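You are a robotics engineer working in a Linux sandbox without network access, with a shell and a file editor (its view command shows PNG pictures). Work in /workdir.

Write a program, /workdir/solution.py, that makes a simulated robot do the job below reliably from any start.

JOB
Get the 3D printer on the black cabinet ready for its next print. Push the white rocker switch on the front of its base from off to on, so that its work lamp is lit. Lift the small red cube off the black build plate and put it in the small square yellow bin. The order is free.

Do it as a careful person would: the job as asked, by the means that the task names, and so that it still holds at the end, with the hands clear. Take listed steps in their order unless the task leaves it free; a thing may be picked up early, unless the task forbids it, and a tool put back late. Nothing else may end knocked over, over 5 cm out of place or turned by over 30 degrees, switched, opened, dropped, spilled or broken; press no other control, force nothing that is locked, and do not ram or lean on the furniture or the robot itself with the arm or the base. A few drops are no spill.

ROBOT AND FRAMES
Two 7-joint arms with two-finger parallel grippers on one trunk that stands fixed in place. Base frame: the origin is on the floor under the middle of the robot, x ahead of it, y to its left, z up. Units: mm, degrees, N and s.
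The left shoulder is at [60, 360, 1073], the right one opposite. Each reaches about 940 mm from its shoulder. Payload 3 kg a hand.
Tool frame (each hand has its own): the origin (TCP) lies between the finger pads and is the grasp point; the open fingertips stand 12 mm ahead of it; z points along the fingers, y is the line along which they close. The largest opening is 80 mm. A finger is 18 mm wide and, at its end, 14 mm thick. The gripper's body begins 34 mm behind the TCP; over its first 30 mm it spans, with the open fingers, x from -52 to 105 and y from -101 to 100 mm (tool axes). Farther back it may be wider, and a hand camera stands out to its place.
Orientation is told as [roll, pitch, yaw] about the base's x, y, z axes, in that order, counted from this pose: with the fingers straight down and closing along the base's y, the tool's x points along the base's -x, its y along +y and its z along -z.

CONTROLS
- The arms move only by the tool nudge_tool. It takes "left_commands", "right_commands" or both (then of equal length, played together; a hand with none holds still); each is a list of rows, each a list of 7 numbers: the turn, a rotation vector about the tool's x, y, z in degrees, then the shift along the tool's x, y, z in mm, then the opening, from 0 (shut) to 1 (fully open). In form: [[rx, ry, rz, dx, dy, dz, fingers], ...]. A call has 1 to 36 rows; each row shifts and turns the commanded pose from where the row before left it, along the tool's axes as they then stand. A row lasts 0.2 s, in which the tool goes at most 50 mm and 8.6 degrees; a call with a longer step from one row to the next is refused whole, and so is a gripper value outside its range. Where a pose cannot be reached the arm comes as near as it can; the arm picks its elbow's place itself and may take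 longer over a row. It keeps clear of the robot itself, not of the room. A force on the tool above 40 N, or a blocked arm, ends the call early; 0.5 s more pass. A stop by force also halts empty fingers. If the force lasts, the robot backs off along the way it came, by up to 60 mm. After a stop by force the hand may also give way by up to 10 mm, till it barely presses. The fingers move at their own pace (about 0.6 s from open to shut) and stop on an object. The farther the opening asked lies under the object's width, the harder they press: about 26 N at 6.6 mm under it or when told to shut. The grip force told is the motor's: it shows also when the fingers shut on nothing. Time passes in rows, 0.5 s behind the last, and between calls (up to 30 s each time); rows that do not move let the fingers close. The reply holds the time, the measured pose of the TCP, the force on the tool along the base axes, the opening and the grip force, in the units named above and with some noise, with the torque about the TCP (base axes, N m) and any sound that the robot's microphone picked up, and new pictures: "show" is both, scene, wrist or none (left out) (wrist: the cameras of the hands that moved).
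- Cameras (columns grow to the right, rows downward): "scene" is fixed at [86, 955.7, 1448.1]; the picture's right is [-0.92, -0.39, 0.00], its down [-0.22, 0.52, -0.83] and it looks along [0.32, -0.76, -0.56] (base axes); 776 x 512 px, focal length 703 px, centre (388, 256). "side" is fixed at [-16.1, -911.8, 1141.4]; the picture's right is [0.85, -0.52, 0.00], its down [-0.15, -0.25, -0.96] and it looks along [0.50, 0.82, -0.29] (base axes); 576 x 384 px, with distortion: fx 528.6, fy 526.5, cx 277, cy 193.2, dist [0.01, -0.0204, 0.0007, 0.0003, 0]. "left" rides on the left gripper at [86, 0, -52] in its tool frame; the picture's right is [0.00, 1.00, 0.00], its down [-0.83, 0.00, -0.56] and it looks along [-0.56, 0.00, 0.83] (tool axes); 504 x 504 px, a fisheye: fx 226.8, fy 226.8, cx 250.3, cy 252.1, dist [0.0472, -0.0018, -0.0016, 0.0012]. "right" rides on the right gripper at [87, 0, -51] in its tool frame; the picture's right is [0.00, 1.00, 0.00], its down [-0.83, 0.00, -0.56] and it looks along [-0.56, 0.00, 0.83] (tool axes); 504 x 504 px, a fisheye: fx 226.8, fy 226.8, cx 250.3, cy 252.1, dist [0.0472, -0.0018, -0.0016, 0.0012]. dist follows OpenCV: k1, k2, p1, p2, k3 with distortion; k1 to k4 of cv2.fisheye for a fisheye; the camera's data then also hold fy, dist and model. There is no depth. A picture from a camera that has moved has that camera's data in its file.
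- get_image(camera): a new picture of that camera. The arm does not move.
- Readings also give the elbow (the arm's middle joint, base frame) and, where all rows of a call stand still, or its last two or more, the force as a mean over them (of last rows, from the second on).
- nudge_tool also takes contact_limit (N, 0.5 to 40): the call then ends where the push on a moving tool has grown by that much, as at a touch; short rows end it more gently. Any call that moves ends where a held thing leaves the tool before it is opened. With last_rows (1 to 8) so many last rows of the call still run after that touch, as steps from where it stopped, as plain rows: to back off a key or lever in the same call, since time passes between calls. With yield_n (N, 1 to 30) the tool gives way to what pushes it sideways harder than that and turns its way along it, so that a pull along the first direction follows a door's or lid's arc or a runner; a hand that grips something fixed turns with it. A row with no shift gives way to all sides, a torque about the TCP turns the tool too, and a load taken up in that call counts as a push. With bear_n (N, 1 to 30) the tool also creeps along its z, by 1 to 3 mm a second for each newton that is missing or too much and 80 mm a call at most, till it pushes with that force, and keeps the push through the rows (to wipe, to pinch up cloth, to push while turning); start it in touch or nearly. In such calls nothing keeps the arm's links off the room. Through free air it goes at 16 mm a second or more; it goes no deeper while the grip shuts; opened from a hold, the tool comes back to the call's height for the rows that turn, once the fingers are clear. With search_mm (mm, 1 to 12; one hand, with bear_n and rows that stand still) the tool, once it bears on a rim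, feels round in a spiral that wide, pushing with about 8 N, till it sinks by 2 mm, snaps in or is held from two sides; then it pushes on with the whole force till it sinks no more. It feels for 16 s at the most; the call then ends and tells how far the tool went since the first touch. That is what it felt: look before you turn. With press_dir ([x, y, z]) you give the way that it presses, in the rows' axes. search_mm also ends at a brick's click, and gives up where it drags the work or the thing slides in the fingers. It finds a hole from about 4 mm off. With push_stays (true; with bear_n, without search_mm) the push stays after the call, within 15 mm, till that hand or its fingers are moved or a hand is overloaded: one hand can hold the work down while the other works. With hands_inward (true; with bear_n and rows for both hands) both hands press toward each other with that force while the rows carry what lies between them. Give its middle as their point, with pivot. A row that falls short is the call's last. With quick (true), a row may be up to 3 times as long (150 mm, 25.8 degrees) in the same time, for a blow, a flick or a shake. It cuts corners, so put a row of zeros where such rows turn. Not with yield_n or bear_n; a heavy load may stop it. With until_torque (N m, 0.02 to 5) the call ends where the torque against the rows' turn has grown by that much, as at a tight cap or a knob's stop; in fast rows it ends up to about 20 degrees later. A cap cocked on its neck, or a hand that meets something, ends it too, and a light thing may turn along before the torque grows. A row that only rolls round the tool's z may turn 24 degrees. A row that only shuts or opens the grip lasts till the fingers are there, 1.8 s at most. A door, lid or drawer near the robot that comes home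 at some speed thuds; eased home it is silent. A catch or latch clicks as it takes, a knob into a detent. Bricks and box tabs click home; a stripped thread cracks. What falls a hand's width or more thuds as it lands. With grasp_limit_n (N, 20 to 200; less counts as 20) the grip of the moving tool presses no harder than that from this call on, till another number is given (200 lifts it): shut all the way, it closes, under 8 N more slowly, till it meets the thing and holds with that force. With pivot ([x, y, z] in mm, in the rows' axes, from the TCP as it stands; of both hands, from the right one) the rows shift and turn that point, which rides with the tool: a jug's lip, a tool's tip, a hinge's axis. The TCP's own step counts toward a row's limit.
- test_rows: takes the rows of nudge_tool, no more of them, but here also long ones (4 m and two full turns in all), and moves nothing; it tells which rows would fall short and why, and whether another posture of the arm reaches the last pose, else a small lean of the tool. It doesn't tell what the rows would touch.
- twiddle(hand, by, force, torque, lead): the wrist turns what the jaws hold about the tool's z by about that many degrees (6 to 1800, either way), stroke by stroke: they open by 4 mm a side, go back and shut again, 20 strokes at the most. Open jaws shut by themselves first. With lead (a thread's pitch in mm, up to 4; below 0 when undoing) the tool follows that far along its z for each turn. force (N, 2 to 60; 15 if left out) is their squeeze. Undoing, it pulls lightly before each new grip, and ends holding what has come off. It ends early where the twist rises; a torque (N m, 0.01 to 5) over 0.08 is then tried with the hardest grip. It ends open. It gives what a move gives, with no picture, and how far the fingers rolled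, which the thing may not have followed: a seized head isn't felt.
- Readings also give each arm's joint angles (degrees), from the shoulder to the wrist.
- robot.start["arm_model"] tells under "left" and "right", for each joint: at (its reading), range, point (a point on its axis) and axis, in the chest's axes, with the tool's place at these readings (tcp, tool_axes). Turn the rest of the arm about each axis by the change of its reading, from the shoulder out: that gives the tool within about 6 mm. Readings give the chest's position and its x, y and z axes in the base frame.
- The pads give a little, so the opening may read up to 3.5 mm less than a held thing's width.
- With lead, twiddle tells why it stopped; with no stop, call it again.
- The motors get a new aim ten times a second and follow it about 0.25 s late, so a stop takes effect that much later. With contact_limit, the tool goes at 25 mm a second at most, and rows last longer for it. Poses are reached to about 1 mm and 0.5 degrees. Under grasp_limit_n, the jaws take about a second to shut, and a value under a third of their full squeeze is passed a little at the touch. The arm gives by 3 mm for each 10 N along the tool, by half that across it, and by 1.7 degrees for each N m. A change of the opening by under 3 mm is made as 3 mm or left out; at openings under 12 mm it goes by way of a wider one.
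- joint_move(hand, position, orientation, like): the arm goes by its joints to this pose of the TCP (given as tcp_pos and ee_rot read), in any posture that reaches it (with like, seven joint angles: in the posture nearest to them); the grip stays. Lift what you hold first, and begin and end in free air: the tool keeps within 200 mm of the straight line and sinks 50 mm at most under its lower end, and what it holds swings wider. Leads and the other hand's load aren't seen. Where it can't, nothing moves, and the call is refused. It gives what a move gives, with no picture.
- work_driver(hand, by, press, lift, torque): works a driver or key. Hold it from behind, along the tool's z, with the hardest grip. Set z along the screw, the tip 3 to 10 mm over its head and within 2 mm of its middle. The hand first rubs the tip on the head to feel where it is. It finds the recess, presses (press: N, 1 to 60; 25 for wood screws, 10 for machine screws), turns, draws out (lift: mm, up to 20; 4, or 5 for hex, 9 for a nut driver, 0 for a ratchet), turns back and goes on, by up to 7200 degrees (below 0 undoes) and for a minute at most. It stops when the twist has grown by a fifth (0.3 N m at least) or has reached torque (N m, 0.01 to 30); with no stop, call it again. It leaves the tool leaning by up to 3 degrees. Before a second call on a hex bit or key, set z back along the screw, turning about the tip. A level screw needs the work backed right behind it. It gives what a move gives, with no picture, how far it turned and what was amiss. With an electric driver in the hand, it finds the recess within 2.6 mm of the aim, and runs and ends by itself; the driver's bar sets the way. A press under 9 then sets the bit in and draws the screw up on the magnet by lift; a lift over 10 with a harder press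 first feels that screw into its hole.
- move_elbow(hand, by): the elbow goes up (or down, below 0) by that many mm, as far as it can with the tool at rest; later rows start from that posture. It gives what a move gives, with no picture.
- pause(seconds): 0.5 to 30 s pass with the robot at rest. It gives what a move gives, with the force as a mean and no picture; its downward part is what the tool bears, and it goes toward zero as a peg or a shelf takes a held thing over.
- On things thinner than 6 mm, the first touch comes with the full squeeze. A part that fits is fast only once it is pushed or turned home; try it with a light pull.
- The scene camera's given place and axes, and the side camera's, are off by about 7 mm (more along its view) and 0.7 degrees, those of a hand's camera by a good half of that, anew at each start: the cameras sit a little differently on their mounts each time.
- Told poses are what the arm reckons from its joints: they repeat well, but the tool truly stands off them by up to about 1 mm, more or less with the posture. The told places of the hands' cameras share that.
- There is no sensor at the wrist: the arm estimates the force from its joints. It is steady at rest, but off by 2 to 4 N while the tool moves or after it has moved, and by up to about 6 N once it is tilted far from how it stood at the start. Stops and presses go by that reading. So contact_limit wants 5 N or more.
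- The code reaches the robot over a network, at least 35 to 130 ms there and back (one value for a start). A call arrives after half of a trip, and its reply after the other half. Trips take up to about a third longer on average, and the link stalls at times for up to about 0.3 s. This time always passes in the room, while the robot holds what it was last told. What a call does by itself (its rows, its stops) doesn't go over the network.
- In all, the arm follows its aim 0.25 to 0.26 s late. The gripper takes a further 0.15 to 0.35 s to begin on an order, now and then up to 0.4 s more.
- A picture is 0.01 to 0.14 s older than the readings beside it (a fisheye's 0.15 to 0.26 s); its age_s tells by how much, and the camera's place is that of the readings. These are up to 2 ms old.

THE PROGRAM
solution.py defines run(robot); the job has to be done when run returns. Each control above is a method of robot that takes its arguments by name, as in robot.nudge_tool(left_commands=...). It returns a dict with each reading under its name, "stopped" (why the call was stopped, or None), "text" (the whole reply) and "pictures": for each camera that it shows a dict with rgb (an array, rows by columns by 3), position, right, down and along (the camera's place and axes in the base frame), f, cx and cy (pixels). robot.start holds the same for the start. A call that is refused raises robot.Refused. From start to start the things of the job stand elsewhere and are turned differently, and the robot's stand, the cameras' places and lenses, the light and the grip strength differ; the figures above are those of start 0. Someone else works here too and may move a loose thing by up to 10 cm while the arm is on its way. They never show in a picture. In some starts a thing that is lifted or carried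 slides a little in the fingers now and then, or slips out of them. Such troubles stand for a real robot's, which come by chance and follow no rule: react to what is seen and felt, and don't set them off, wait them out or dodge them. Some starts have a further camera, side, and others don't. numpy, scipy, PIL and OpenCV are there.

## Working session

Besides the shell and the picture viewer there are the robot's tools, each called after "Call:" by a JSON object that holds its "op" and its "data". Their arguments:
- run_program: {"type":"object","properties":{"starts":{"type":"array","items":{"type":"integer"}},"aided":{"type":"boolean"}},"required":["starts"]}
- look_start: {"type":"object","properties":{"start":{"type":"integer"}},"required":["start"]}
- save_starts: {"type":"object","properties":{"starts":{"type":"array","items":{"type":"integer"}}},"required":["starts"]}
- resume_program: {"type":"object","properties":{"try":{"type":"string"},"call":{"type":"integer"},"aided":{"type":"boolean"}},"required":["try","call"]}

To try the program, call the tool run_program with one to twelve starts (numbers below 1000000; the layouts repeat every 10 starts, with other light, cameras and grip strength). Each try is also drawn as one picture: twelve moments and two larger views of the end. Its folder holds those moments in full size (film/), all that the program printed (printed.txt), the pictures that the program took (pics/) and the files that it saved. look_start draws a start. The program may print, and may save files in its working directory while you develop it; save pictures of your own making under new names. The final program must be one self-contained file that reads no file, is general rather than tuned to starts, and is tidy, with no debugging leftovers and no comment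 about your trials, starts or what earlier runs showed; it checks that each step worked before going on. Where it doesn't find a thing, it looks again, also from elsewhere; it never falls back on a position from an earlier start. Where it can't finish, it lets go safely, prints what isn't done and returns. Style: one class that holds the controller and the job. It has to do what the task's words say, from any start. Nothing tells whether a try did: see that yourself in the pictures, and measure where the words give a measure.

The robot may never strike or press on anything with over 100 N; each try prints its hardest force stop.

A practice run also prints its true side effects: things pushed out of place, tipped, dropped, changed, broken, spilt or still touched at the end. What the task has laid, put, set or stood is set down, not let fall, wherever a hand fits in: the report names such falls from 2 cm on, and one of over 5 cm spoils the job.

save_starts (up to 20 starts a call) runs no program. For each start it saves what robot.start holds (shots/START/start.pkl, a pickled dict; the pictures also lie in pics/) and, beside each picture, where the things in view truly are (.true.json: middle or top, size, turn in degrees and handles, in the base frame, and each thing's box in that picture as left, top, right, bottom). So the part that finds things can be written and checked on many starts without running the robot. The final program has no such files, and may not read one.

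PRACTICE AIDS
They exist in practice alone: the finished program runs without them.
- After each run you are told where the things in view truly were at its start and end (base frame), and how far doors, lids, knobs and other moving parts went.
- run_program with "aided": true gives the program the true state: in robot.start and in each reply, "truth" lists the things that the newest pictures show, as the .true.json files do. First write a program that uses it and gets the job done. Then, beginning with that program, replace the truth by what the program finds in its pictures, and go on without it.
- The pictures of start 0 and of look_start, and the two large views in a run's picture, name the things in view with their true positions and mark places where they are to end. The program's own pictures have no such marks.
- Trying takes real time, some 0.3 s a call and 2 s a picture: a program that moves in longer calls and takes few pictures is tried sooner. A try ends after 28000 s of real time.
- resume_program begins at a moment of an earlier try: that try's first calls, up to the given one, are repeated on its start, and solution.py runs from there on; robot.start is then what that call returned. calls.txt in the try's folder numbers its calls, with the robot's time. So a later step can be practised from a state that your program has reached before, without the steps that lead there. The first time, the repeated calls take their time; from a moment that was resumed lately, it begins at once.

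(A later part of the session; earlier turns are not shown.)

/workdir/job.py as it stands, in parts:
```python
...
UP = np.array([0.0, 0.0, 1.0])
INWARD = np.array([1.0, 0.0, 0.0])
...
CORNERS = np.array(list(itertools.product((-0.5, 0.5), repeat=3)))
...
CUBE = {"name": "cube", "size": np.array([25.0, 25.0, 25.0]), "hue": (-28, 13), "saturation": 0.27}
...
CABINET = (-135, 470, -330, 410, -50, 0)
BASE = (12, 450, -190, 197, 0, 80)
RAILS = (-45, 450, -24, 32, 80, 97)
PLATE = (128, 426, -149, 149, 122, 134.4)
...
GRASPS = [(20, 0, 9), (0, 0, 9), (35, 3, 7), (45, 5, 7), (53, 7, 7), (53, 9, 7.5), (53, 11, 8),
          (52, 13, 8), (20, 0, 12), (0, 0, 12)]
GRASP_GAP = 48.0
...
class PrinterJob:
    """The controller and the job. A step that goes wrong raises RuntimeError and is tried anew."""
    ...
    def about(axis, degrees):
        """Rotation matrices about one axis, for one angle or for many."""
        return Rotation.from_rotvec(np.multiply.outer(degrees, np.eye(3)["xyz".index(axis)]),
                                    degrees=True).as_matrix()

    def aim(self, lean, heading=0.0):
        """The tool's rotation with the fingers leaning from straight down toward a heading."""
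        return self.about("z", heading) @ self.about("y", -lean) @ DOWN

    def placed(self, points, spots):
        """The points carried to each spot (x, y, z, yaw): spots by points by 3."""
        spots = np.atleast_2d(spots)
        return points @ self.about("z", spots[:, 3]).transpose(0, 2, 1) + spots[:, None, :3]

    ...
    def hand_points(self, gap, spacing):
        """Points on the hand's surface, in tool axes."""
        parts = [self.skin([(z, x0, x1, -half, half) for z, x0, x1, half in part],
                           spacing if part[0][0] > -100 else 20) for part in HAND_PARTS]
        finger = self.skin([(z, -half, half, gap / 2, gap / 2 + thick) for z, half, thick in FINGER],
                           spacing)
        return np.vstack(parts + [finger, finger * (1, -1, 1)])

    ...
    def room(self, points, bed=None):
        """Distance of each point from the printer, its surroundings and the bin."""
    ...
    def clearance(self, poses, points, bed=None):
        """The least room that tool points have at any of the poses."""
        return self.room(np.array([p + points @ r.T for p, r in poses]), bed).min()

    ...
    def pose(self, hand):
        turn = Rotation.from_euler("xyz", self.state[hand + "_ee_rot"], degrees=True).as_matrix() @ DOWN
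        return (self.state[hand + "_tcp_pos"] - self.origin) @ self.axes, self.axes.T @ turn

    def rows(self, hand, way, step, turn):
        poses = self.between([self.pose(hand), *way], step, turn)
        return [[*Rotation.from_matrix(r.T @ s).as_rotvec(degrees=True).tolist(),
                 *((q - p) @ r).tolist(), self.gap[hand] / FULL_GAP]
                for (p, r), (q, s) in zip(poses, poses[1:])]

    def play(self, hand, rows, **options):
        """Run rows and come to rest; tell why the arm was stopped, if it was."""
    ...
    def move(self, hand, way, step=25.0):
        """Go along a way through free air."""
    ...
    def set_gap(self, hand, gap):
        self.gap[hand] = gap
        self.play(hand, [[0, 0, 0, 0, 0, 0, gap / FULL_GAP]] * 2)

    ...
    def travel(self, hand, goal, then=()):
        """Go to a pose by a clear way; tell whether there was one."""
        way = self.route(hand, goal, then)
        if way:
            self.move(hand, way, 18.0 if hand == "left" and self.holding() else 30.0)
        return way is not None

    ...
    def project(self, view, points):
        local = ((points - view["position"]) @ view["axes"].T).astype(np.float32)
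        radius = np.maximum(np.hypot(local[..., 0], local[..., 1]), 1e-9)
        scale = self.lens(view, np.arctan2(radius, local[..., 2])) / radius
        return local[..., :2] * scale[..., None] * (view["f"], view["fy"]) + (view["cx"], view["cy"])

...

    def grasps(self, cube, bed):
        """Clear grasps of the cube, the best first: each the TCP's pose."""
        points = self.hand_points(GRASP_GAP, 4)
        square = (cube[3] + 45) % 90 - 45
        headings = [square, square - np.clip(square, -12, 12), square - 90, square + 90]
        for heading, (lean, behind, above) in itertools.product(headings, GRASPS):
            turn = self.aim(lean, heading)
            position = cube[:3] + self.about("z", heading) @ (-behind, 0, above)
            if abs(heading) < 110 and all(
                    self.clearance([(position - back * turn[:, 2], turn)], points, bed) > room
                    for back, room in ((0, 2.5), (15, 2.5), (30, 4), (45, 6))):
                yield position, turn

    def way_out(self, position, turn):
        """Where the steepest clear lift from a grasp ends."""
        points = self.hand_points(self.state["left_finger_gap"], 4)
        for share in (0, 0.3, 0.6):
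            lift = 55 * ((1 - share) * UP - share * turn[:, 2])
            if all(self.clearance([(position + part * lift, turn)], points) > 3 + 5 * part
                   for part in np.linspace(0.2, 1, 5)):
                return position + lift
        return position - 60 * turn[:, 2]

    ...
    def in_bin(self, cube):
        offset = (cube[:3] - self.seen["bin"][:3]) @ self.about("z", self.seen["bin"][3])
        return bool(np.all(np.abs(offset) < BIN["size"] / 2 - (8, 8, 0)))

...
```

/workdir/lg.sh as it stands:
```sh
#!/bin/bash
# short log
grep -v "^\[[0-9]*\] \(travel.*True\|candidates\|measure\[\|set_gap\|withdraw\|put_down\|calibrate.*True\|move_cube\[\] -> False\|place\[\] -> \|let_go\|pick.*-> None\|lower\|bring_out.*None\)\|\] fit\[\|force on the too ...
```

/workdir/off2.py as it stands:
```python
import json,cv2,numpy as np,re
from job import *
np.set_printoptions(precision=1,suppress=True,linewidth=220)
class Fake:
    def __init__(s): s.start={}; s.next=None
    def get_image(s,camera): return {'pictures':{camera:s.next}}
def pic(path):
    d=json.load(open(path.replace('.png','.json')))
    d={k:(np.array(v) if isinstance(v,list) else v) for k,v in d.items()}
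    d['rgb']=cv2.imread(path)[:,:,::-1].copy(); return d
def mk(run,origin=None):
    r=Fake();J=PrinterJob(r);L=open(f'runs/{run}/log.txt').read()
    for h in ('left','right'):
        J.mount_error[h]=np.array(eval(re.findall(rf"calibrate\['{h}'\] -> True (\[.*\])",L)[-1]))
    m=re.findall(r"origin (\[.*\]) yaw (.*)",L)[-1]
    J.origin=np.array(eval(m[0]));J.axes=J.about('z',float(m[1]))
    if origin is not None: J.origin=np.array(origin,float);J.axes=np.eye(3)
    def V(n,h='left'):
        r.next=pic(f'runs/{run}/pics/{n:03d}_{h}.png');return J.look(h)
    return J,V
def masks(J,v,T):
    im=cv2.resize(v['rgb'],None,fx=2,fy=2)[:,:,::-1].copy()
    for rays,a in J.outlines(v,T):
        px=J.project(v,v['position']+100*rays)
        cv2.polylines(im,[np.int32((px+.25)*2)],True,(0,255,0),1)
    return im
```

Call:
{"op": "resume_program", "data": {"try": "023_start46", "call": 42}}

```text
start 46: the program ran to its end; ended at 287 s after 140 calls; force stops 2, the hardest at 40 N; side effects: cube was dragged, not carried; picture: runs/024_start46/film.png
truly, at the start (base frame, mm): three-d printer light switch middle [575.0, -200.0, 651.0], turned to -12.0 degrees (shut -12.0, open 12.0); test cube middle [763.0, -70.0, 747.0], turned -90.0 degrees; printed bin middle [605.0, 234.0, 620.0], turned 31.0 degrees; filament feed tube middle [744.0, -352.0, 1018.0]; print head middle [716.0, -220.0, 831.0], slid to -0.0 (shut -14.0, open 280.0); print head cable middle [727.0, -25.0, 905.0]; printer gantry middle [787.0, 8.0, 814.0], slid to -0.0 (shut -16.0, open 240.0); filament dryer dry button middle [721.0, -447.0, 812.0], slid to -0.0 (shut 0.0, open 3.0); three-d printer power switch middle [650.0, 136.0, 646.0], turned to 12.0 degrees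 (shut -12.0, open 12.0); three-d printer print button middle [596.0, -286.0, 665.0], slid to -0.0 (shut 0.0, open 3.0); filament spool middle [885.0, -462.0, 879.0], turned -172.0 degrees; three-d printer file button middle [596.0, -324.0, 665.0], slid to -0.0 (shut 0.0, open 3.0); black camera lead middle [734.0, 219.0, 642.0]; three-d printer heat button middle [578.0, -286.0, 649.0], slid to -0.0 (shut 0.0, open 3.0); three-d printer purge button middle [578.0, -324.0, 649.0], slid to -0.0 (shut 0.0, open 3.0); orange camera lead middle [733.0, 217.0, 634.0]
truly, at the end (base frame, mm): three-d printer light switch middle [577.0, -200.0, 651.0], turned to 12.0 degrees (shut -12.0, open 12.0); test cube middle [798.0, -80.0, 747.0], turned -87.0 degrees; printed bin middle [605.0, 234.0, 620.0], turned 31.0 degrees; printer gantry middle [787.0, 8.0, 814.0], slid to -0.0 (shut -16.0, open 240.0); print head cable middle [727.0, -25.0, 905.0]; build plate middle [844.0, -70.0, 733.0], turned -90.0 degrees; print bed middle [856.0, -69.0, 725.0], slid to 0.2 (shut 0.0, open 270.0); three-d printer power switch middle [650.0, 136.0, 646.0], turned to 12.0 degrees (shut -12.0, open 12.0); print head middle [716.0, -220.0, 831.0], slid to -0.0 (shut -14.0, open 280.0); three-d printer belt knob middle [491.0, -66.0, 672.0], turned to 135.0 degrees (shut 0.0, open 270.0); black cabinet top drawer middle [664.0, -63.0, 520.0], slid to 0.0 (shut 0.0, open 360.0); tape scrap middle [511.0, -89.0, 600.0], turned -65.0 degrees; black camera lead middle [734.0, 219.0, 642.0]; orange camera lead middle [733.0, 217.0, 634.0]; tied coil of cable middle [729.0, 222.0, 607.0], turned -86.0 degrees; three-d printer print button middle [596.0, -286.0, 665.0], slid to -0.0 (shut 0.0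, open 3.0)
truly, parts that move: three-d printer light switch turns from -12 (shut) to 12 (open) degrees: -12 at the start, -12 to 12 on the way, 12 at the end; print head slides from -14 (shut) to 280 (open) mm: -0 at the start, -0 to -0 on the way, -0 at the end; printer gantry slides from -16 (shut) to 240 (open) mm: -0 at the start, -0 to -0 on the way, -0 at the end; filament dryer dry button slides from 0 (shut) to 3 (open) mm: -0 at the start, -0 to -0 on the way, -0 at the end; three-d printer power switch turns from -12 (shut) to 12 (open) degrees: 12 at the start, 12 to 12 on the way, 12 at the end; three-d printer print button slides from 0 (shut) to 3 (open) mm: -0 at the start, -0 to -0 on the way, -0 at the end; three-d printer file button slides from 0 (shut) to 3 (open) mm: -0 at the start, -0 to -0 on the way, -0 at the end; three-d printer heat button slides from 0 (shut) to 3 (open) mm: -0 at the start, -0 to -0 on the way, -0 at the end
travel True
0.0 38 2.0 ............F...
travel True
16.0 38 2.0 ................
travel True
0.0 38 1.0 ................
travel True
0.0 33 2.0 ..........F.....
```

```bash
cd /workdir && cat > exp3.py <<'E'

def run(robot):
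    np.set_printoptions(precision=1,suppress=True)
    J=PrinterJob(robot); J.origin=np.array([576,-70,600.]); J.gap={'left':0.,'right':0.}; J.bed=0
    rng=np.random.default_rng(1)
    def c(s): return 'F' if s and '40 N' in s else '.' if s else '-'
    R=J.aim(38); x=141.
    for gap in (16.,0.):
        J.set_gap('left',gap); out=[]
        for k in range(44):
            p=np.array([x,50+rng.uniform(-4,10),149.4])
            g=(p-(7+rng.uniform(0,2))*R[:,2],R)
            if k==0: print('travel',J.travel('left',g))
            else: J.move('left',[g],6)
            s=J.play('left',J.rows('left',[(p+9*R[:,2],R)],2.,3.),contact_limit=6); o=c(s)
            a=J.pose('left')[0]
            s=J.play('left',J.rows('left',[(a-8*UP,R)],2.,3.)); o+=c(s)
            goal=80 if k%2==0 else 130
            s=J.play('left',J.rows('left',[(J.pose('left')[0]+(goal-x)*INWARD,R)],5.,3.),contact_limit=16); o+=c(s)
            x+=J.pose('left')[0][0]-a[0]
            if k<2: print(J.state['left_contact_force'],x)
            J.play('left',J.rows('left',[(J.pose('left')[0]+14*UP,R)],4.,3.))
            out.append(o)
        print(gap,' '.join(out),x)
        J.move('left',[(J.pose('left')[0]-25*R[:,2],R)],6)
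E
cat job.py exp3.py > solution.py
```

```text
(no output)
```

Call:
{"op": "resume_program", "data": {"try": "023_start46", "call": 42}}

```text
start 46: the program ran to its end; ended at 856 s after 446 calls; force stops 2, the hardest at 40 N; side effects: cube was dragged, not carried; picture: runs/025_start46/film.png
truly, at the start (base frame, mm): three-d printer light switch middle [575.0, -200.0, 651.0], turned to -12.0 degrees (shut -12.0, open 12.0); test cube middle [763.0, -70.0, 747.0], turned -90.0 degrees; printed bin middle [605.0, 234.0, 620.0], turned 31.0 degrees; filament feed tube middle [744.0, -352.0, 1018.0]; print head middle [716.0, -220.0, 831.0], slid to -0.0 (shut -14.0, open 280.0); print head cable middle [727.0, -25.0, 905.0]; printer gantry middle [787.0, 8.0, 814.0], slid to -0.0 (shut -16.0, open 240.0); filament dryer dry button middle [721.0, -447.0, 812.0], slid to -0.0 (shut 0.0, open 3.0); three-d printer power switch middle [650.0, 136.0, 646.0], turned to 12.0 degrees (shut -12.0, open 12.0); three-d printer print button middle [596.0, -286.0, 665.0], slid to -0.0 (shut 0.0, open 3.0); filament spool middle [885.0, -462.0, 879.0], turned -172.0 degrees; three-d printer file button middle [596.0, -324.0, 665.0], slid to -0.0 (shut 0.0, open 3.0); black camera lead middle [734.0, 219.0, 642.0]; three-d printer heat button middle [578.0, -286.0, 649.0], slid to -0.0 (shut 0.0, open 3.0); three-d printer purge button middle [578.0, -324.0, 649.0], slid to -0.0 (shut 0.0, open 3.0); orange camera lead middle [733.0, 217.0, 634.0]
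truly, at the end (base frame, mm): three-d printer light switch middle [577.0, -200.0, 651.0], turned to 12.0 degrees (shut -12.0, open 12.0); test cube middle [760.0, -98.0, 747.0], turned -89.0 degrees; printed bin middle [605.0, 234.0, 620.0], turned 31.0 degrees; printer gantry middle [787.0, 8.0, 814.0], slid to -0.0 (shut -16.0, open 240.0); print head cable middle [727.0, -25.0, 905.0]; build plate middle [840.0, -70.0, 733.0], turned -90.0 degrees; print bed middle [854.0, -69.0, 725.0], slid to 2.8 (shut 0.0, open 270.0); three-d printer power switch middle [650.0, 136.0, 646.0], turned to 12.0 degrees (shut -12.0, open 12.0); print head middle [716.0, -220.0, 831.0], slid to -0.0 (shut -14.0, open 280.0); three-d printer belt knob middle [491.0, -66.0, 672.0], turned to 135.0 degrees (shut 0.0, open 270.0); black cabinet top drawer middle [664.0, -63.0, 520.0], slid to 0.0 (shut 0.0, open 360.0); tape scrap middle [511.0, -89.0, 600.0], turned -65.0 degrees; black camera lead middle [734.0, 219.0, 642.0]; orange camera lead middle [733.0, 217.0, 634.0]; tied coil of cable middle [729.0, 222.0, 607.0], turned -86.0 degrees; three-d printer print button middle [596.0, -286.0, 665.0], slid to -0.0 (shut 0.0, open 3.0)
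truly, parts that move: three-d printer light switch turns from -12 (shut) to 12 (open) degrees: -12 at the start, -12 to 12 on the way, 12 at the end; print head slides from -14 (shut) to 280 (open) mm: -0 at the start, -0 to -0 on the way, -0 at the end; printer gantry slides from -16 (shut) to 240 (open) mm: -0 at the start, -0 to -0 on the way, -0 at the end; filament dryer dry button slides from 0 (shut) to 3 (open) mm: -0 at the start, -0 to -0 on the way, -0 at the end; three-d printer power switch turns from -12 (shut) to 12 (open) degrees: 12 at the start, 12 to 12 on the way, 12 at the end; three-d printer print button slides from 0 (shut) to 3 (open) mm: -0 at the start, -0 to -0 on the way, -0 at the end; three-d printer file button slides from 0 (shut) to 3 (open) mm: -0 at the start, -0 to -0 on the way, -0 at the end; three-d printer heat button slides from 0 (shut) to 3 (open) mm: -0 at the start, -0 to -0 on the way, -0 at the end
travel True
[4.0, 1.3, 14.4] 82.79999999999995
[-5.9, 1.2, 13.7] 128.69999999999993
16.0 F-- .-- .-- .-- .-- .-- .-- .-- .-- .-- .-- .-- .-- .-- .-- .-- .-- .-- .-- .-- .-- .-- .-- .-- .-- .-- .-- .-- .-- .-- .-- .-- .-- .-- .-- .-- .-- .-- .-- .-- .-- .-- .-- .-- 130.00000000000023
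travel True
[3.7, -0.3, 12.4] 82.80000000000018
[-2.1, 3.4, 14.3] 130.80000000000018
0.0 .-- .-- .-- .-- .-- .-- .-- .-- .-- .-- .-- .-- .-- .-- .-- .-- .-- .-F .-- .-- .-- .-- .-- .-- .-- .-- .-- .-- .-- .-- .-- .-- .-- .-- .-- .-- .-- .-- .-- .-- .-- .-- .-- .-- 129.20000000000073
```

```bash
cd /workdir && cat > cov.py <<'E'
import sys, numpy as np, multiprocessing as mp
from job import *
class R: start={}
def one(a):
    x,y=a; J=PrinterJob(R()); J.seen['bin']=np.array([-2,276,20,4.]); rng=np.random.default_rng(abs(x*1000+y))
    z=None
    for s in (RAILS,BASE,CABINET):
        if s[0]<x<s[1] and s[2]<y<s[3]: z=s[5]+12.5; break
    if z is None: return ' '
    c=np.array([x,y,z,rng.uniform(-45,45)])
    for k in range(20):
        P=J.placed(CORNERS*24,c)[0]
        if J.room(P).min()>0 and J.room(c[None,:3])[0]>10: break
        c[3]=rng.uniform(-45,45) if k<18 else 0
    else: return '='
    if J.in_bin(c): return 'b'
    return '.' if any(True for _ in J.grasps(c,0)) else 'X'
if __name__=='__main__':
    xs=range(150,-130,-14); ys=range(400,-200,-12)
    with mp.Pool() as P:
        for x in xs: print('%4d'%x,''.join(P.map(one,[(x,y) for y in ys])),flush=True)
    print('     '+''.join('%-5d'%y for y in list(ys)[::5]))
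E
time OMP_NUM_THREADS=1 python cov.py
```

```text
 150 X.===============XXXXXXXXXXXXX=XXXXX=XXXXXXXXXXXX=
 136 ..===============XXXXXXXXXXXXX=XXXXX=XXXXXXXXXXXX=
 122 X.===============XXXXXXXXXXXXX=XXXXX=XXXXXXXXXXXX=
 108 ..===============.XX..X.XXX.XX=XXXXX=XXXXXXXXXXXX=
  94 ..===============.XX.X..XX.XXX=X...X=XX...XXXXXXX=
  80 ....XXXXXXXXXXXX=.......X...XX=.....=XX.....XXXXX=
  66 ....XXXXXXXXXXXX=...........XX=.....=XX.X.....XXX=
  52 ....XXXXXXXXX=XX=..........XXX=======XXX......XXX=
  38 .....X=========X=..........X.==.....=XXXX.....XXX=
  24 ......==bbbbb==X=...........X========XXX.......XX=
  10 ......==bbbbb==XX==============.....==============
  -4 .......=bbbbb==XXXXXXXXXXXXXXXX.....XXXXXXXXXXXXX=
 -18 .....X.==bbbb==XXXXX.XXXXXXXXXX.....XXXXXXXXXXXXX=
 -32 .....X.==b=====XXX...XXXXXXXXXX=====XXXXXXXXXXXXXX
 -46 ......X========XXX...XXXXXXXXXXXXXXXXXXXXXXXX.XXX.
 -60 .................X.....XX.X.XXXXXXXXXXX..X..X.X.X.
 -74 ......................X.....X..XXXX.X.XX.X.X....X.
 -88 .......................................X..XX......
-102 ..................................................
-116 ..................................................
     400  340  280  220  160  100  40   -20  -80  -140 
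real	0m50.564s
user	1m32.794s
sys	0m0.106s
```

```bash
cd /workdir && cat > cov2.py <<'E'
import sys, numpy as np, multiprocessing as mp
from job import *
class R: start={}
J=PrinterJob(R()); J.seen['bin']=np.array([-2,276,20,4.])
PT={g:J.hand_points(g,8) for g in (48,42)}
def ok(p,t,g): return all(J.clearance([(p-b*t[:,2],t)],PT[g],0)>r for b,r in ((0,2.5),(15,2.5),(30,4),(45,6)))
def tier(c,heads,grasps,rolls,g):
    for h,(l,b,a),r in itertools.product(heads,grasps,rolls):
        t=J.aim(l,h)@J.about('x',r); p=c[:3]+J.about('z',h)@(-b,0,a)
        if ok(p,t,g): return True
    return False
def one(a):
    x,y=a; rng=np.random.default_rng(abs(x*1000+y))
    z=None
    for s in (RAILS,BASE,CABINET):
        if s[0]<x<s[1] and s[2]<y<s[3]: z=s[5]+12.5; break
    if z is None: return ' '
    c=np.array([x,y,z,rng.uniform(-45,45)])
    for k in range(20):
        P=J.placed(CORNERS*24,c)[0]
        if J.room(P).min()>0 and J.room(c[None,:3])[0]>10: break
        c[3]=rng.uniform(-45,45) if k<18 else 0
    else: return '='
    if J.in_bin(c): return 'b'
    if any(True for _ in J.grasps(c,0)): return '.'
    H=range(-105,106,15)
    G=[(0,0,12),(15,0,12),(28,3,10),(38,6,12),(45,7,8),(53,9,8)]
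    if tier(c,H,G,(0,),48): return '1'
    if tier(c,H,[(-15,0,12),(-30,-3,10),(-45,-7,8)],(0,),48): return '2'
    if tier(c,H,G+[(-15,0,12),(-30,-3,10)],(-15,15),48): return '3'
    if tier(c,range(120,241,15),[(0,0,12),(-15,0,12),(-30,-3,10),(-45,-7,8),(-55,-9,8)],(0,-15,15),48): return '4'
    return 'X'
if __name__=='__main__':
    xs=range(122,-90,-14); ys=range(364,-110,-12)
    with mp.Pool() as P:
        for x in xs: print('%4d'%x,''.join(P.map(one,[(x,y) for y in ys],1)),flush=True)
    print('     '+''.join('%-5d'%y for y in list(ys)[::5]))
E
time OMP_NUM_THREADS=1 python cov2.py
```

```text
 122 ==============XXX11111111XX=XXXXX=XX44XX
 108 ==============.13..1.111.XX=11144=XX44XX
  94 ==============.11.1..11.1XX=1...1=XX...1
  80 .1311XXXXXXXX=.......1...XX=.....=XX....
  66 .1311XXXXXXXX=...........33=.....=XX.1..
  52 .1333XXXXX=XX=..........133=======X31...
  38 ..1=========X=..........1.==.....=3331..
  24 ...==bbbbb==X=...........1========331...
  10 ...==bbbbb==XX==============.....=======
  -4 ....=bbbbb==1XXX11XXXXXXXXXX.....XXXXXXX
 -18 ..1.==bbbb==1XX11.1XX4XXXXXX.....XXXXXXX
 -32 ..1.==b=====3X1...1111444XXX=====XXXXXX4
 -46 ...1========111...1111144XXXXXXXXXXX4444
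 -60 ..............1.....11.1.111XXXXX111..1.
 -74 ...................1.....1..1444.1.11.1.
 -88 ....................................1..1
     364  304  244  184  124  64   4    -56  
real	1m59.252s
user	3m51.243s
sys	0m0.180s
```

```bash
cd /workdir && cat drop.py && python - <<'E'
s=open('job.py').read()
old=s[s.index('    def grasps(self, cube, bed):'):s.index('    def way_out(')]
new='''    def grasps(self, cube, bed):
        """Clear grasps of the cube, the best first; a fallen cube may also be taken askew."""
        points = self.hand_points(GRASP_GAP, 4)
        square = (cube[3] + 45) % 90 - 45
        headings, rolls = [square, square - np.clip(square, -12, 12), square - 90, square + 90], [0]
        if cube[2] < PLATE[5]:
            headings += sorted(range(-105, 106, 15), key=lambda angle: abs((angle - square + 45) % 90 - 45))
            rolls += [-15, 15]
        for roll, heading, (lean, behind, above) in itertools.product(rolls, headings, GRASPS):
            turn = self.aim(lean, heading) @ self.about("x", roll)
            position = cube[:3] + self.about("z", heading) @ (-behind, 0, above)
            if abs(heading) < 110 and all(
                    self.clearance([(position - back * turn[:, 2], turn)], points, bed) > room
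                    for back, room in ((0, 2.5), (15, 2.5), (30, 4), (45, 6))):
                yield position, turn

'''
s=s.replace(old,new)
s=s.replace('''(52, 13, 8), (20, 0, 12), (0, 0, 12)]''','''(52, 13, 8), (28, 3, 10), (15, 0, 12), (0, 0, 12), (38, 6, 12)]''')
open('job.py','w').write(s)
E
sed -i 's/xs=range(150,-130,-14); ys=range(400,-200,-12)/xs=range(122,-90,-14); ys=range(364,-110,-12)/; s/for y in ys\]))/for y in ys],1))/' cov.py; time OMP_NUM_THREADS=1 python cov.py
```

```text
_place=PrinterJob.place
def place(self):
    if DROPS:
        x,y,z=DROPS.pop(0)
        R=self.aim(20)
        ok=self.travel('left',(np.array([x,y,z],float),R))
        LOG.write(f'DROP at {x,y,z} {ok}\n')
        self.set_gap('left',48.); self.play('left',[[0,0,0,0,0,0,.6]]*5)
        return
    _place(self)
PrinterJob.place=place
_att=PrinterJob.attempt
def attempt(self,step,times,*a): return _att(self,step,min(times,ROUNDS),*a)
PrinterJob.attempt=attempt
 122 ==============XXX....XXXXXX=XXXXX=XXXXXX
 108 ==============.XX........XX=...XX=XXXXXX
  94 ==============...........XX=.....=XX...X
  80 ....XXXXXXXXX=...........XX=.....=XX....
  66 .....XXXXXXXX=.............=.....=XX....
  52 .....XXXXX=XX=.............=======X.....
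  38 ...=========X=............==.....=......
  24 ...==bbbbb==X=............========......
  10 ...==bbbbb==XX==============.....=======
  -4 ....=bbbbb==.XXX..XXXXXXXXXX.....XXXXXXX
 -18 ....==bbbb==.XX....XXXXXXXXX.....XXXXXXX
 -32 ....==b=====XXX......XXXXXXX=====XXXXXXX
 -46 ....========...........XXXXXXXXXXXXXXXXX
 -60 ............................XXXXX.......
 -74 .............................XXX........
 -88 ........................................
     364  304  244  184  124  64   4    -56  
real	5m25.260s
user	10m33.454s
sys	0m0.104s
```

```bash
cd /workdir && cat job.py tail.py drop.py > solution.py && echo "DROPS=[(85,0,150),(-35,160,70),(85,150,130),(60,335,70)];ROUNDS=10" >> solution.py
```

```text
(no output)
```

Call:
{"op": "run_program", "data": {"starts": [53,58], "aided": true}}

```text
start 53: the program ran to its end; ended at 267 s after 318 calls; force stops 0; side effects: none; picture: runs/026_start53/film.png
truly, at the start (base frame, mm): three-d printer light switch middle [575.0, -200.0, 651.0], turned to -12.0 degrees (shut -12.0, open 12.0); test cube middle [763.0, -70.0, 747.0], turned -90.0 degrees; printed bin middle [520.0, 284.0, 620.0], turned -6.0 degrees; filament feed tube middle [744.0, -352.0, 1018.0]; print head middle [716.0, -220.0, 831.0], slid to -0.0 (shut -14.0, open 280.0); print head cable middle [727.0, -25.0, 905.0]; filament dryer dry button middle [721.0, -447.0, 812.0], slid to -0.0 (shut 0.0, open 3.0); printer gantry middle [787.0, 8.0, 814.0], slid to -0.0 (shut -16.0, open 240.0); three-d printer file button middle [596.0, -324.0, 665.0], slid to -0.0 (shut 0.0, open 3.0); three-d printer print button middle [596.0, -286.0, 665.0], slid to -0.0 (shut 0.0, open 3.0); three-d printer purge button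 middle [578.0, -324.0, 649.0], slid to -0.0 (shut 0.0, open 3.0); three-d printer heat button middle [578.0, -286.0, 649.0], slid to -0.0 (shut 0.0, open 3.0); three-d printer power switch middle [650.0, 136.0, 646.0], turned to 12.0 degrees (shut -12.0, open 12.0); soldering mat middle [455.0, -608.0, 763.0], turned -89.0 degrees; black camera lead middle [734.0, 219.0, 642.0]; masking tape roll middle [533.0, -400.0, 620.0], turned 60.0 degrees
truly, at the end (base frame, mm): three-d printer light switch middle [577.0, -200.0, 651.0], turned to 12.0 degrees (shut -12.0, open 12.0); test cube middle [644.0, -65.0, 703.0], turned -90.0 degrees; printed bin middle [520.0, 284.0, 620.0], turned -6.0 degrees; filament feed tube middle [744.0, -352.0, 1018.0]; soldering mat middle [455.0, -608.0, 763.0], turned -89.0 degrees; print head middle [716.0, -220.0, 831.0], slid to -0.0 (shut -14.0, open 280.0); magnetic hook middle [327.0, -480.0, 651.0], turned -90.0 degrees; three-d printer file button middle [596.0, -324.0, 665.0], slid to -0.0 (shut 0.0, open 3.0); filament dryer dry button middle [721.0, -447.0, 812.0], slid to -0.0 (shut 0.0, open 3.0); three-d printer print button middle [596.0, -286.0, 665.0], slid to -0.0 (shut 0.0, open 3.0); three-d printer purge button middle [578.0, -324.0, 649.0], slid to -0.0 (shut 0.0, open 3.0); magnetic hook middle [363.0, -436.0, 621.0], turned 180.0 degrees; three-d printer heat button middle [578.0, -286.0, 649.0], slid to -0.0 (shut 0.0, open 3.0); masking tape roll middle [533.0, -400.0, 620.0], turned 60.0 degrees; tape scrap middle [476.0, -237.0, 600.0], turned -15.0 degrees; magnetic hook middle [327.0, -468.0, 596.0], turned -90.0 degrees
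truly, parts that move: three-d printer light switch turns from -12 (shut) to 12 (open) degrees: -12 at the start, -12 to 12 on the way, 12 at the end; print head slides from -14 (shut) to 280 (open) mm: -0 at the start, -0 to -0 on the way, -0 at the end; filament dryer dry button slides from 0 (shut) to 3 (open) mm: -0 at the start, -0 to -0 on the way, -0 at the end; printer gantry slides from -16 (shut) to 240 (open) mm: -0 at the start, -0 to -0 on the way, -0 at the end; three-d printer file button slides from 0 (shut) to 3 (open) mm: -0 at the start, -0 to -0 on the way, -0 at the end; three-d printer print button slides from 0 (shut) to 3 (open) mm: -0 at the start, -0 to -0 on the way, -0 at the end; three-d printer purge button slides from 0 (shut) to 3 (open) mm: -0 at the start, -0 to -0 on the way, -0 at the end; three-d printer heat button slides from 0 (shut) to 3 (open) mm: -0 at the start, -0 to -0 on the way, -0 at the end
move_cube: the cube was not found
move_cube: the cube is no longer where it was
move_cube: the cube was not found
move_cube: the cube is no longer where it was
move_cube: the cube was not found
Not done: the cube is not in the bin.

start 58: the program ran to its end; ended at 276 s after 193 calls; force stops 1, the hardest at 40 N; side effects: none; picture: runs/026_start58/film.png
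truly, at the start (base frame, mm): three-d printer light switch middle [575.0, -150.0, 651.0], turned to -12.0 degrees (shut -12.0, open 12.0); test cube middle [763.0, -20.0, 747.0], turned -90.0 degrees; printed bin middle [540.0, 230.0, 620.0], turned -121.0 degrees; filament feed tube middle [744.0, -302.0, 1018.0]; print head middle [716.0, -170.0, 831.0], slid to -0.0 (shut -14.0, open 280.0); print head cable middle [727.0, 25.0, 905.0]; printer gantry middle [787.0, 58.0, 814.0], slid to -0.0 (shut -16.0, open 240.0); filament dryer dry button middle [721.0, -397.0, 812.0], slid to -0.0 (shut 0.0, open 3.0); three-d printer print button middle [596.0, -236.0, 665.0], slid to -0.0 (shut 0.0, open 3.0); three-d printer file button middle [596.0, -274.0, 665.0], slid to -0.0 (shut 0.0, open 3.0); three-d printer power switch middle [650.0, 186.0, 646.0], turned to 12.0 degrees (shut -12.0, open 12.0); three-d printer heat button middle [578.0, -236.0, 649.0], slid to -0.0 (shut 0.0, open 3.0); black camera lead middle [734.0, 269.0, 642.0]; three-d printer purge button middle [578.0, -274.0, 649.0], slid to -0.0 (shut 0.0, open 3.0); orange camera lead middle [733.0, 267.0, 634.0]; three-d printer belt knob middle [491.0, -16.0, 672.0], turned to 135.0 degrees (shut 0.0, open 270.0)
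truly, at the end (base frame, mm): three-d printer light switch middle [577.0, -150.0, 651.0], turned to 11.8 degrees (shut -12.0, open 12.0); test cube middle [664.0, 322.0, 612.0], turned -24.0 degrees; printed bin middle [540.0, 230.0, 620.0], turned -121.0 degrees; soldering mat middle [455.0, -558.0, 763.0], turned -89.0 degrees; filament feed tube middle [744.0, -302.0, 1018.0]; magnetic hook middle [327.0, -430.0, 651.0], turned -90.0 degrees; filament dryer dry button middle [721.0, -397.0, 812.0], slid to -0.0 (shut 0.0, open 3.0); magnetic hook middle [363.0, -386.0, 621.0], turned 180.0 degrees; print head middle [716.0, -170.0, 831.0], slid to -0.0 (shut -14.0, open 280.0); three-d printer file button middle [596.0, -274.0, 665.0], slid to -0.0 (shut 0.0, open 3.0); three-d printer purge button middle [578.0, -274.0, 649.0], slid to -0.0 (shut 0.0, open 3.0); three-d printer print button middle [596.0, -236.0, 665.0], slid to -0.0 (shut 0.0, open 3.0); masking tape roll middle [533.0, -350.0, 620.0], turned 60.0 degrees; three-d printer heat button middle [578.0, -236.0, 649.0], slid to -0.0 (shut 0.0, open 3.0); magnetic hook middle [327.0, -418.0, 596.0], turned -90.0 degrees; tape scrap middle [476.0, -187.0, 600.0], turned -15.0 degrees
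truly, parts that move: three-d printer light switch turns from -12 (shut) to 12 (open) degrees: -12 at the start, -12 to 11.8 on the way, 11.8 at the end; print head slides from -14 (shut) to 280 (open) mm: -0 at the start, -0 to -0 on the way, -0 at the end; printer gantry slides from -16 (shut) to 240 (open) mm: -0 at the start, -0 to -0 on the way, -0 at the end; filament dryer dry button slides from 0 (shut) to 3 (open) mm: -0 at the start, -0 to -0 on the way, -0 at the end; three-d printer print button slides from 0 (shut) to 3 (open) mm: -0 at the start, -0 to -0 on the way, -0 at the end; three-d printer file button slides from 0 (shut) to 3 (open) mm: -0 at the start, -0 to -0 on the way, -0 at the end; three-d printer power switch turns from -12 (shut) to 12 (open) degrees: 12 at the start, 12 to 12 on the way, 12 at the end; three-d printer heat button slides from 0 (shut) to 3 (open) mm: -0 at the start, -0 to -0 on the way, -0 at the end
move_cube: the cube is no longer where it was
move_cube: the left hand was stopped in row 5 (left hand): the force on the tool passed its limit at 40 N (the readings are from after the stop); the commanded pose is now the measured one
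move_cube: the hand does not fit in beside the cube
move_cube: the hand does not fit in beside the cube
move_cube: the hand does not fit in beside the cube
move_cube: the hand does not fit in beside the cube
Not done: the cube is not in the bin.
```

```bash
cd /workdir && grep -v "set_gap\|withdraw\|calibrate" runs/026_start53/log.txt | cut -c1-190 | sed -n '/DROP/,$p' | head -60
```

```text
DROP at (85, 0, 150) True
      TRUTH test cube ([644.0, -65.0, 703.0], -90.0, None)
[66] move_cube[] -> False
[67] fit['cube', [47.6, 4.1, 109.5, 0.0], [25, 15, 1, 50]] -> [[39.5, 3.4, 110.5, -3.0], 5.55]
[67] fit['cube', [65.3, 5.3, 92.5, 0.0], [25, 15, 1, 50]] -> [[74.0, 5.1, 93.5, -36.3], 7.38]
[67] candidates['view', 'cube'] -> []
[70] travel['left', [[10.0, 40.0, 335.0], 'R25/0']] -> True
[70] fit['cube', [60.7, 6.1, 109.5, 0.0], [25, 15, 1, 50]] -> [[61.4, 6.5, 110.5, 32.3], 0.98]
[70] fit['cube', [71.5, 3.6, 92.5, 0.0], [25, 15, 1, 50]] -> [[73.5, 4.9, 93.5, 32.9], 1.4]
[70] candidates['view', 'cube'] -> [[61.4, 6.5, 110.5, 32.3], [73.5, 4.9, 93.5, 32.9]]
[72] travel['left', [[38.5, 66.5, 240.1], 'R22/0']] -> True
[73] travel['left', [[38.5, -13.5, 240.1], 'R22/0']] -> True
[73] fit['cube', [61.4, 6.5, 110.5, 32.3], [35, 25, 15, 50]] -> [[68.0, 4.1, 100.6, 43.5], 2.66]
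[73] measure['cube', [61.4, 6.5, 110.5, 32.3]] -> None
[76] travel['left', [[50.5, 64.9, 223.0], 'R22/0']] -> True
[77] travel['left', [[50.5, -15.1, 223.0], 'R22/0']] -> True
[77] fit['cube', [73.5, 4.9, 93.5, 32.9], [35, 25, 15, 50]] -> [[67.8, 3.5, 100.7, 34.9], 3.25]
[77] measure['cube', [73.5, 4.9, 93.5, 32.9]] -> None
[80] travel['left', [[80.0, 40.0, 225.0], 'R53/0']] -> True
[80] fit['cube', [51.9, 9.4, 109.5, 0.0], [25, 15, 1, 50]] -> [[60.0, 10.1, 108.5, 2.4], 3.65]
[80] fit['cube', [66.5, 2.5, 92.5, 0.0], [25, 15, 1, 50]] -> [[72.0, 5.4, 93.5, 15.6], 4.47]
[80] candidates['view', 'cube'] -> []
[83] travel['left', [[-20.0, 270.0, 300.0], 'R0/0']] -> True
[83] fit['cube', [61.6, 14.9, 109.5, 0.0], [25, 15, 1, 50]] -> [[60.9, 19.8, 108.6, 16.5], 1.05]
[83] fit['cube', [73.5, -2.8, 92.5, 0.0], [25, 15, 1, 50]] -> [[72.4, 2.9, 91.5, 2.6], 1.01]
[83] candidates['view', 'cube'] -> [[72.4, 2.9, 91.5, 2.6], [60.9, 19.8, 108.6, 16.5]]
[86] travel['left', [[49.5, 62.9, 221.1], 'R22/0']] -> True
[87] travel['left', [[49.5, -17.1, 221.1], 'R22/0']] -> True
[87] fit['cube', [72.4, 2.9, 91.5, 2.6], [35, 25, 15, 50]] -> [[67.1, 3.4, 101.8, 45.0], 3.17]
[87] measure['cube', [72.4, 2.9, 91.5, 2.6]] -> None
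[89] travel['left', [[38.0, 79.8, 238.2], 'R22/0']] -> True
[91] travel['left', [[38.0, -0.2, 238.2], 'R22/0']] -> True
[91] fit['cube', [60.9, 19.8, 108.6, 16.5], [35, 25, 15, 50]] -> [[66.8, 5.7, 102.1, 27.8], 2.62]
[91] measure['cube', [60.9, 19.8, 108.6, 16.5]] -> None
[94] travel['left', [[-10.0, 40.0, 280.0], 'R15/0']] -> True
[94] fit['cube', [59.9, 7.9, 109.5, 0.0], [25, 15, 1, 50]] -> [[60.3, 8.0, 110.5, 31.7], 1.11]
[94] fit['cube', [69.7, 5.7, 92.5, 0.0], [25, 15, 1, 50]] -> [[71.8, 6.4, 93.5, 33.7], 1.5]
[94] candidates['view', 'cube'] -> [[60.3, 8.0, 110.5, 31.7], [71.8, 6.4, 93.5, 33.7]]
[96] travel['left', [[37.4, 68.0, 240.0], 'R22/0']] -> True
[98] travel['left', [[37.4, -12.0, 240.0], 'R22/0']] -> True
[98] fit['cube', [60.3, 8.0, 110.5, 31.7], [35, 25, 15, 50]] -> [[65.5, 6.1, 103.0, 29.9], 2.91]
[98] measure['cube', [60.3, 8.0, 110.5, 31.7]] -> None
[100] travel['left', [[48.8, 66.4, 223.0], 'R22/0']] -> True
[101] travel['left', [[48.8, -13.6, 223.0], 'R22/0']] -> True
[101] fit['cube', [71.8, 6.4, 93.5, 33.7], [35, 25, 15, 50]] -> [[68.4, 3.8, 100.6, 39.8], 3.16]
[101] measure['cube', [71.8, 6.4, 93.5, 33.7]] -> None
[103] travel['left', [[10.0, -60.0, 300.0], 'R10/0']] -> True
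[103] fit['cube', [57.5, 3.2, 109.5, 0.0], [25, 15, 1, 50]] -> [[61.0, 1.5, 110.5, -14.7], 1.25]
[103] fit['cube', [68.1, 7.8, 92.5, 0.0], [25, 15, 1, 50]] -> [[73.1, 5.4, 93.5, -26.7], 1.61]
[103] candidates['view', 'cube'] -> [[61.0, 1.5, 110.5, -14.7], [73.1, 5.4, 93.5, -26.7]]
[106] travel['left', [[38.1, 61.5, 240.1], 'R22/0']] -> True
[107] travel['left', [[38.1, -18.5, 240.1], 'R22/0']] -> True
[107] fit['cube', [61.0, 1.5, 110.5, -14.7], [35, 25, 15, 50]] -> [[70.1, 3.7, 98.9, -57.7], 2.61]
[107] measure['cube', [61.0, 1.5, 110.5, -14.7]] -> None
[109] travel['left', [[50.2, 65.4, 223.0], 'R22/0']] -> True
[111] travel['left', [[50.2, -14.6, 223.0], 'R22/0']] -> True
[111] fit['cube', [73.1, 5.4, 93.5, -26.7], [35, 25, 15, 50]] -> [[64.7, 8.2, 104.3, 7.4], 3.22]
[111] measure['cube', [73.1, 5.4, 93.5, -26.7]] -> None
[116] travel['left', [[90.0, 330.0, 330.0], 'R10/-60']] -> True
[116] fit['cube', [67.7, 15.1, 109.5, 0.0], [25, 15, 1, 50]] -> [[67.8, 25.9, 108.9, 5.6], 0.75]
```

```bash
cd /workdir && ./lg.sh 026_start58 190 | sed -n '/DROP/,$p' | grep -v "RAISED the hand does not\|build plate\|print bed"| head -70; grep -B8 "NUDGE.*40 N" runs/026_start58/log.txt | cut -c1-190
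```

```text
DROP at (-35, 160, 70) False
      TRUTH test cube ([664.0, -20.0, 747.0], -91.0, None)
[131] find['cube'] -> [86.3, 1.5, 146.9, -0.9] base [664.8, -19.1, 747.2]
[133] still_there['cube', [86.3, 1.5, 146.9, -0.9], 9] -> True
[136] feel['left', [[86.3, 1.5, 155.9], 'R20/-1'], 4.0, 8] -> False at [[85.9, 1.1, 155.4], 'R20/-1'] gap 48.2 F [-0.7, -2.3, -0.1]
[138] way_out[[85.9, 1.1, 155.4], 'R20/-1'] -> [85.9, 1.1, 210.4]
      TRUTH test cube ([664.0, -20.0, 802.0], -91.0, None)
[141] grip_is_firm[] -> True
[141] travel['left', [[85.0, 150.0, 130.0], 'R20/0']] -> False
DROP at (85, 150, 130) False
      TRUTH test cube ([665.0, -23.0, 747.0], 180.0, None)
[151] find['cube'] -> [87.0, -1.2, 146.9, -28.6] base [665.5, -21.8, 747.2]
[154] still_there['cube', [87.0, -1.2, 146.9, -28.6], 9] -> True
[157] feel['left', [[87.0, -1.2, 155.9], 'R20/-29'], 4.0, 8] -> False at [[87.4, -1.8, 155.2], 'R20/-29'] gap 48.2 F [0.8, -1.4, -0.4]
      TRUTH test cube ([665.0, -23.0, 747.0], 73.0, None)
[159] way_out[[87.4, -1.8, 155.2], 'R20/-29'] -> [77.5, 3.6, 208.2]
      TRUTH test cube ([655.0, -17.0, 800.0], -26.0, None)
      TRUTH test cube ([655.0, -17.0, 800.0], -27.0, None)
[162] grip_is_firm[] -> True
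      TRUTH test cube ([642.0, 314.0, 661.0], -88.0, None)
DROP at (60, 335, 70) True
      TRUTH test cube ([664.0, 322.0, 612.0], -24.0, None)
[180] find['cube'] -> [82.5, 343.4, 12.5, -23.1] base [664.8, 322.8, 612.8]
[195] find['cube'] -> [82.5, 343.4, 12.5, -23.4] base [664.7, 322.8, 612.8]
[209] find['cube'] -> [82.2, 343.5, 12.5, -22.8] base [664.4, 322.9, 612.8]
[223] find['cube'] -> [82.4, 343.3, 12.5, -22.8] base [664.6, 322.7, 612.8]
[234] measure_bed[] -> None bed 172.0
[241] feel['left', [[-22.5, 0.0, 142.3], 'R38/0'], 2.0, 6] -> True at [[-28.3, 0.6, 148.8], 'R38/0'] gap 0.0 F [0.3, -2.0, 0.8]
[248] feel['left', [[139.0, 0.6, 148.7], 'R38/0'], 5.0, 16] -> True at [[72.8, 1.0, 148.8], 'R38/0'] gap 0.0 F [1.1, -2.2, -1.5]
[253] measure_bed[] -> None bed 70.5
[260] feel['left', [[79.0, 0.0, 142.3], 'R38/0'], 2.0, 6] -> True at [[75.3, -0.3, 148.8], 'R38/0'] gap 0.0 F [-1.4, -1.3, -1.7]
[266] feel['left', [[140.9, -0.4, 148.7], 'R38/0'], 5.0, 16] -> True at [[141.5, -1.0, 148.7], 'R38/0'] gap 0.0 F [0.0, -1.5, -0.9]
[271] measure_bed[] -> None bed 3.4
[271] slide_bed[5] -> None bed 3.4
[271] restore_bed[] -> True
[115] feel['left', [[78.9, 13.7, 155.9], 'R20/-4'], 4.0, 8] -> False at [[78.9, 13.6, 155.8], 'R20/-4'] gap 48.2 F [0.9, -1.6, -1.0]
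      TRUTH test cube ([657.0, -7.0, 747.0], -95.0, None)
      TRUTH print bed ([689.0, -19.0, 725.0], None, 167.4)
[117] set_gap['left', 0.0] -> None at [[78.9, 13.8, 155.7], 'R20/-4'] gap 24.1 F [0.8, -0.8, -0.5]
[117] way_out[[78.9, 13.6, 155.8], 'R20/-4'] -> [78.9, 13.6, 210.8]
      TRUTH test cube ([657.0, -7.0, 802.0], -94.0, None)
[120] grip_is_firm[] -> True
[120] pick[[78.9, 13.7, 146.9, -4.1]] -> None
      NUDGE stopped in row 5 (left hand): the force on the tool passed its limit at 40 N (the readings are from after the  | 
```

```bash
cd /workdir && ls runs/026_start53/pics | head -40 | tr '\n' ' '; grep -n "still_there\|find\[" runs/026_start53/log.txt | cut -c1-160; cat mp.py
```

```text
000_left.json 000_left.png 000_right.json 000_right.png 000_scene.json 000_scene.png 000_side.json 000_side.png 003_left.json 003_left.png 004_right.json 004_right.png 005_left.json 005_left.png 006_right.json 006_right.png 012_right.json 012_right.png 015_right.json 015_right.png 017_right.json 017_right.png 025_right.json 025_right.png 030_left.json 030_left.png 033_left.json 033_left.png 037_left.json 037_left.png 038_left.json 038_left.png 042_left.json 042_left.png 045_left.json 045_left.png 048_left.json 048_left.png 052_left.json 052_left.png 24:[42] find['bin'] -> [-58.5, 354.1, 20.0, -5.3] base [519.6, 284.6, 620.7]
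35:[49] find['cube'] -> [184.7, 0.0, 146.9, 0.5] base [762.0, -70.0, 747.6]
38:[51] still_there['cube', [184.7, 0.0, 146.9, 0.5], 9] -> True
120:[125] find['cube'] RAISED the cube was not found
131:[130] find['cube'] -> [64.2, 8.0, 109.5, 4.0] base [641.5, -61.8, 710.2]
134:[132] still_there['cube', [64.2, 8.0, 109.5, 4.0], 9] -> False
205:[193] find['cube'] RAISED the cube was not found
216:[199] find['cube'] -> [64.6, 8.1, 109.5, 3.2] base [641.8, -61.6, 710.2]
219:[201] still_there['cube', [64.6, 8.1, 109.5, 3.2], 9] -> False
290:[261] find['cube'] RAISED the cube was not found
import sys,cv2,numpy as np
# mp.py out ncols scale files...
out,n,sc=sys.argv[1],int(sys.argv[2]),float(sys.argv[3]);ims=[]
for f in sys.argv[4:]:
    im=cv2.imread(f);im=cv2.resize(im,None,fx=sc,fy=sc,interpolation=cv2.INTER_CUBIC);cv2.putText(im,f.replace('runs/','').replace('pics/',''),(5,18),0,.55,(0,255,0),1);ims.append(im)
H=max(i.shape[0] for i in ims);W=max(i.shape[1] for i in ims)
ims=[cv2.copyMakeBorder(i,0,H-i.shape[0],0,W-i.shape[1],0) for i in ims]
while len(ims)%n: ims.append(np.zeros_like(ims[0]))
cv2.imwrite(out,np.vstack([np.hstack(ims[i:i+n]) for i in range(0,len(ims),n)]))
```

```bash
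cd /workdir && ls runs/026_start53/pics/*.png | sed -n 17,30p | tr '\n' ' '; cat > t22.py <<'E'
from off2 import *
import glob
J,V=mk('026_start53')
ns=[int(f[-12:-9]) for f in sorted(glob.glob('runs/026_start53/pics/*left.png'))]
ns=[n for n in ns if n>62][:6]
ims=[]
for n in ns:
    v=V(n); im=masks(J,v,CUBE); c=np.int32(J.project(v,np.array([67,5,103.]))*2)
    im=cv2.copyMakeBorder(im,150,150,150,150,0); ims.append(cv2.resize(im[c[1]+30:c[1]+270,c[0]+30:c[0]+270],None,fx=1.5,fy=1.5))
cv2.imwrite('v/a.png',np.vstack([np.hstack(ims[:3]),np.hstack(ims[3:])]))
E
python t22.py
```

```text
runs/026_start53/pics/042_left.png runs/026_start53/pics/045_left.png runs/026_start53/pics/048_left.png runs/026_start53/pics/052_left.png runs/026_start53/pics/057_left.png runs/026_start53/pics/064_left.png runs/026_start53/pics/068_left.png runs/026_start53/pics/071_left.png runs/026_start53/pics/075_left.png runs/026_start53/pics/078_left.png runs/026_start53/pics/081_left.png runs/026_start53/pics/085_left.png runs/026_start53/pics/088_left.png runs/026_start53/pics/092_left.png 
```

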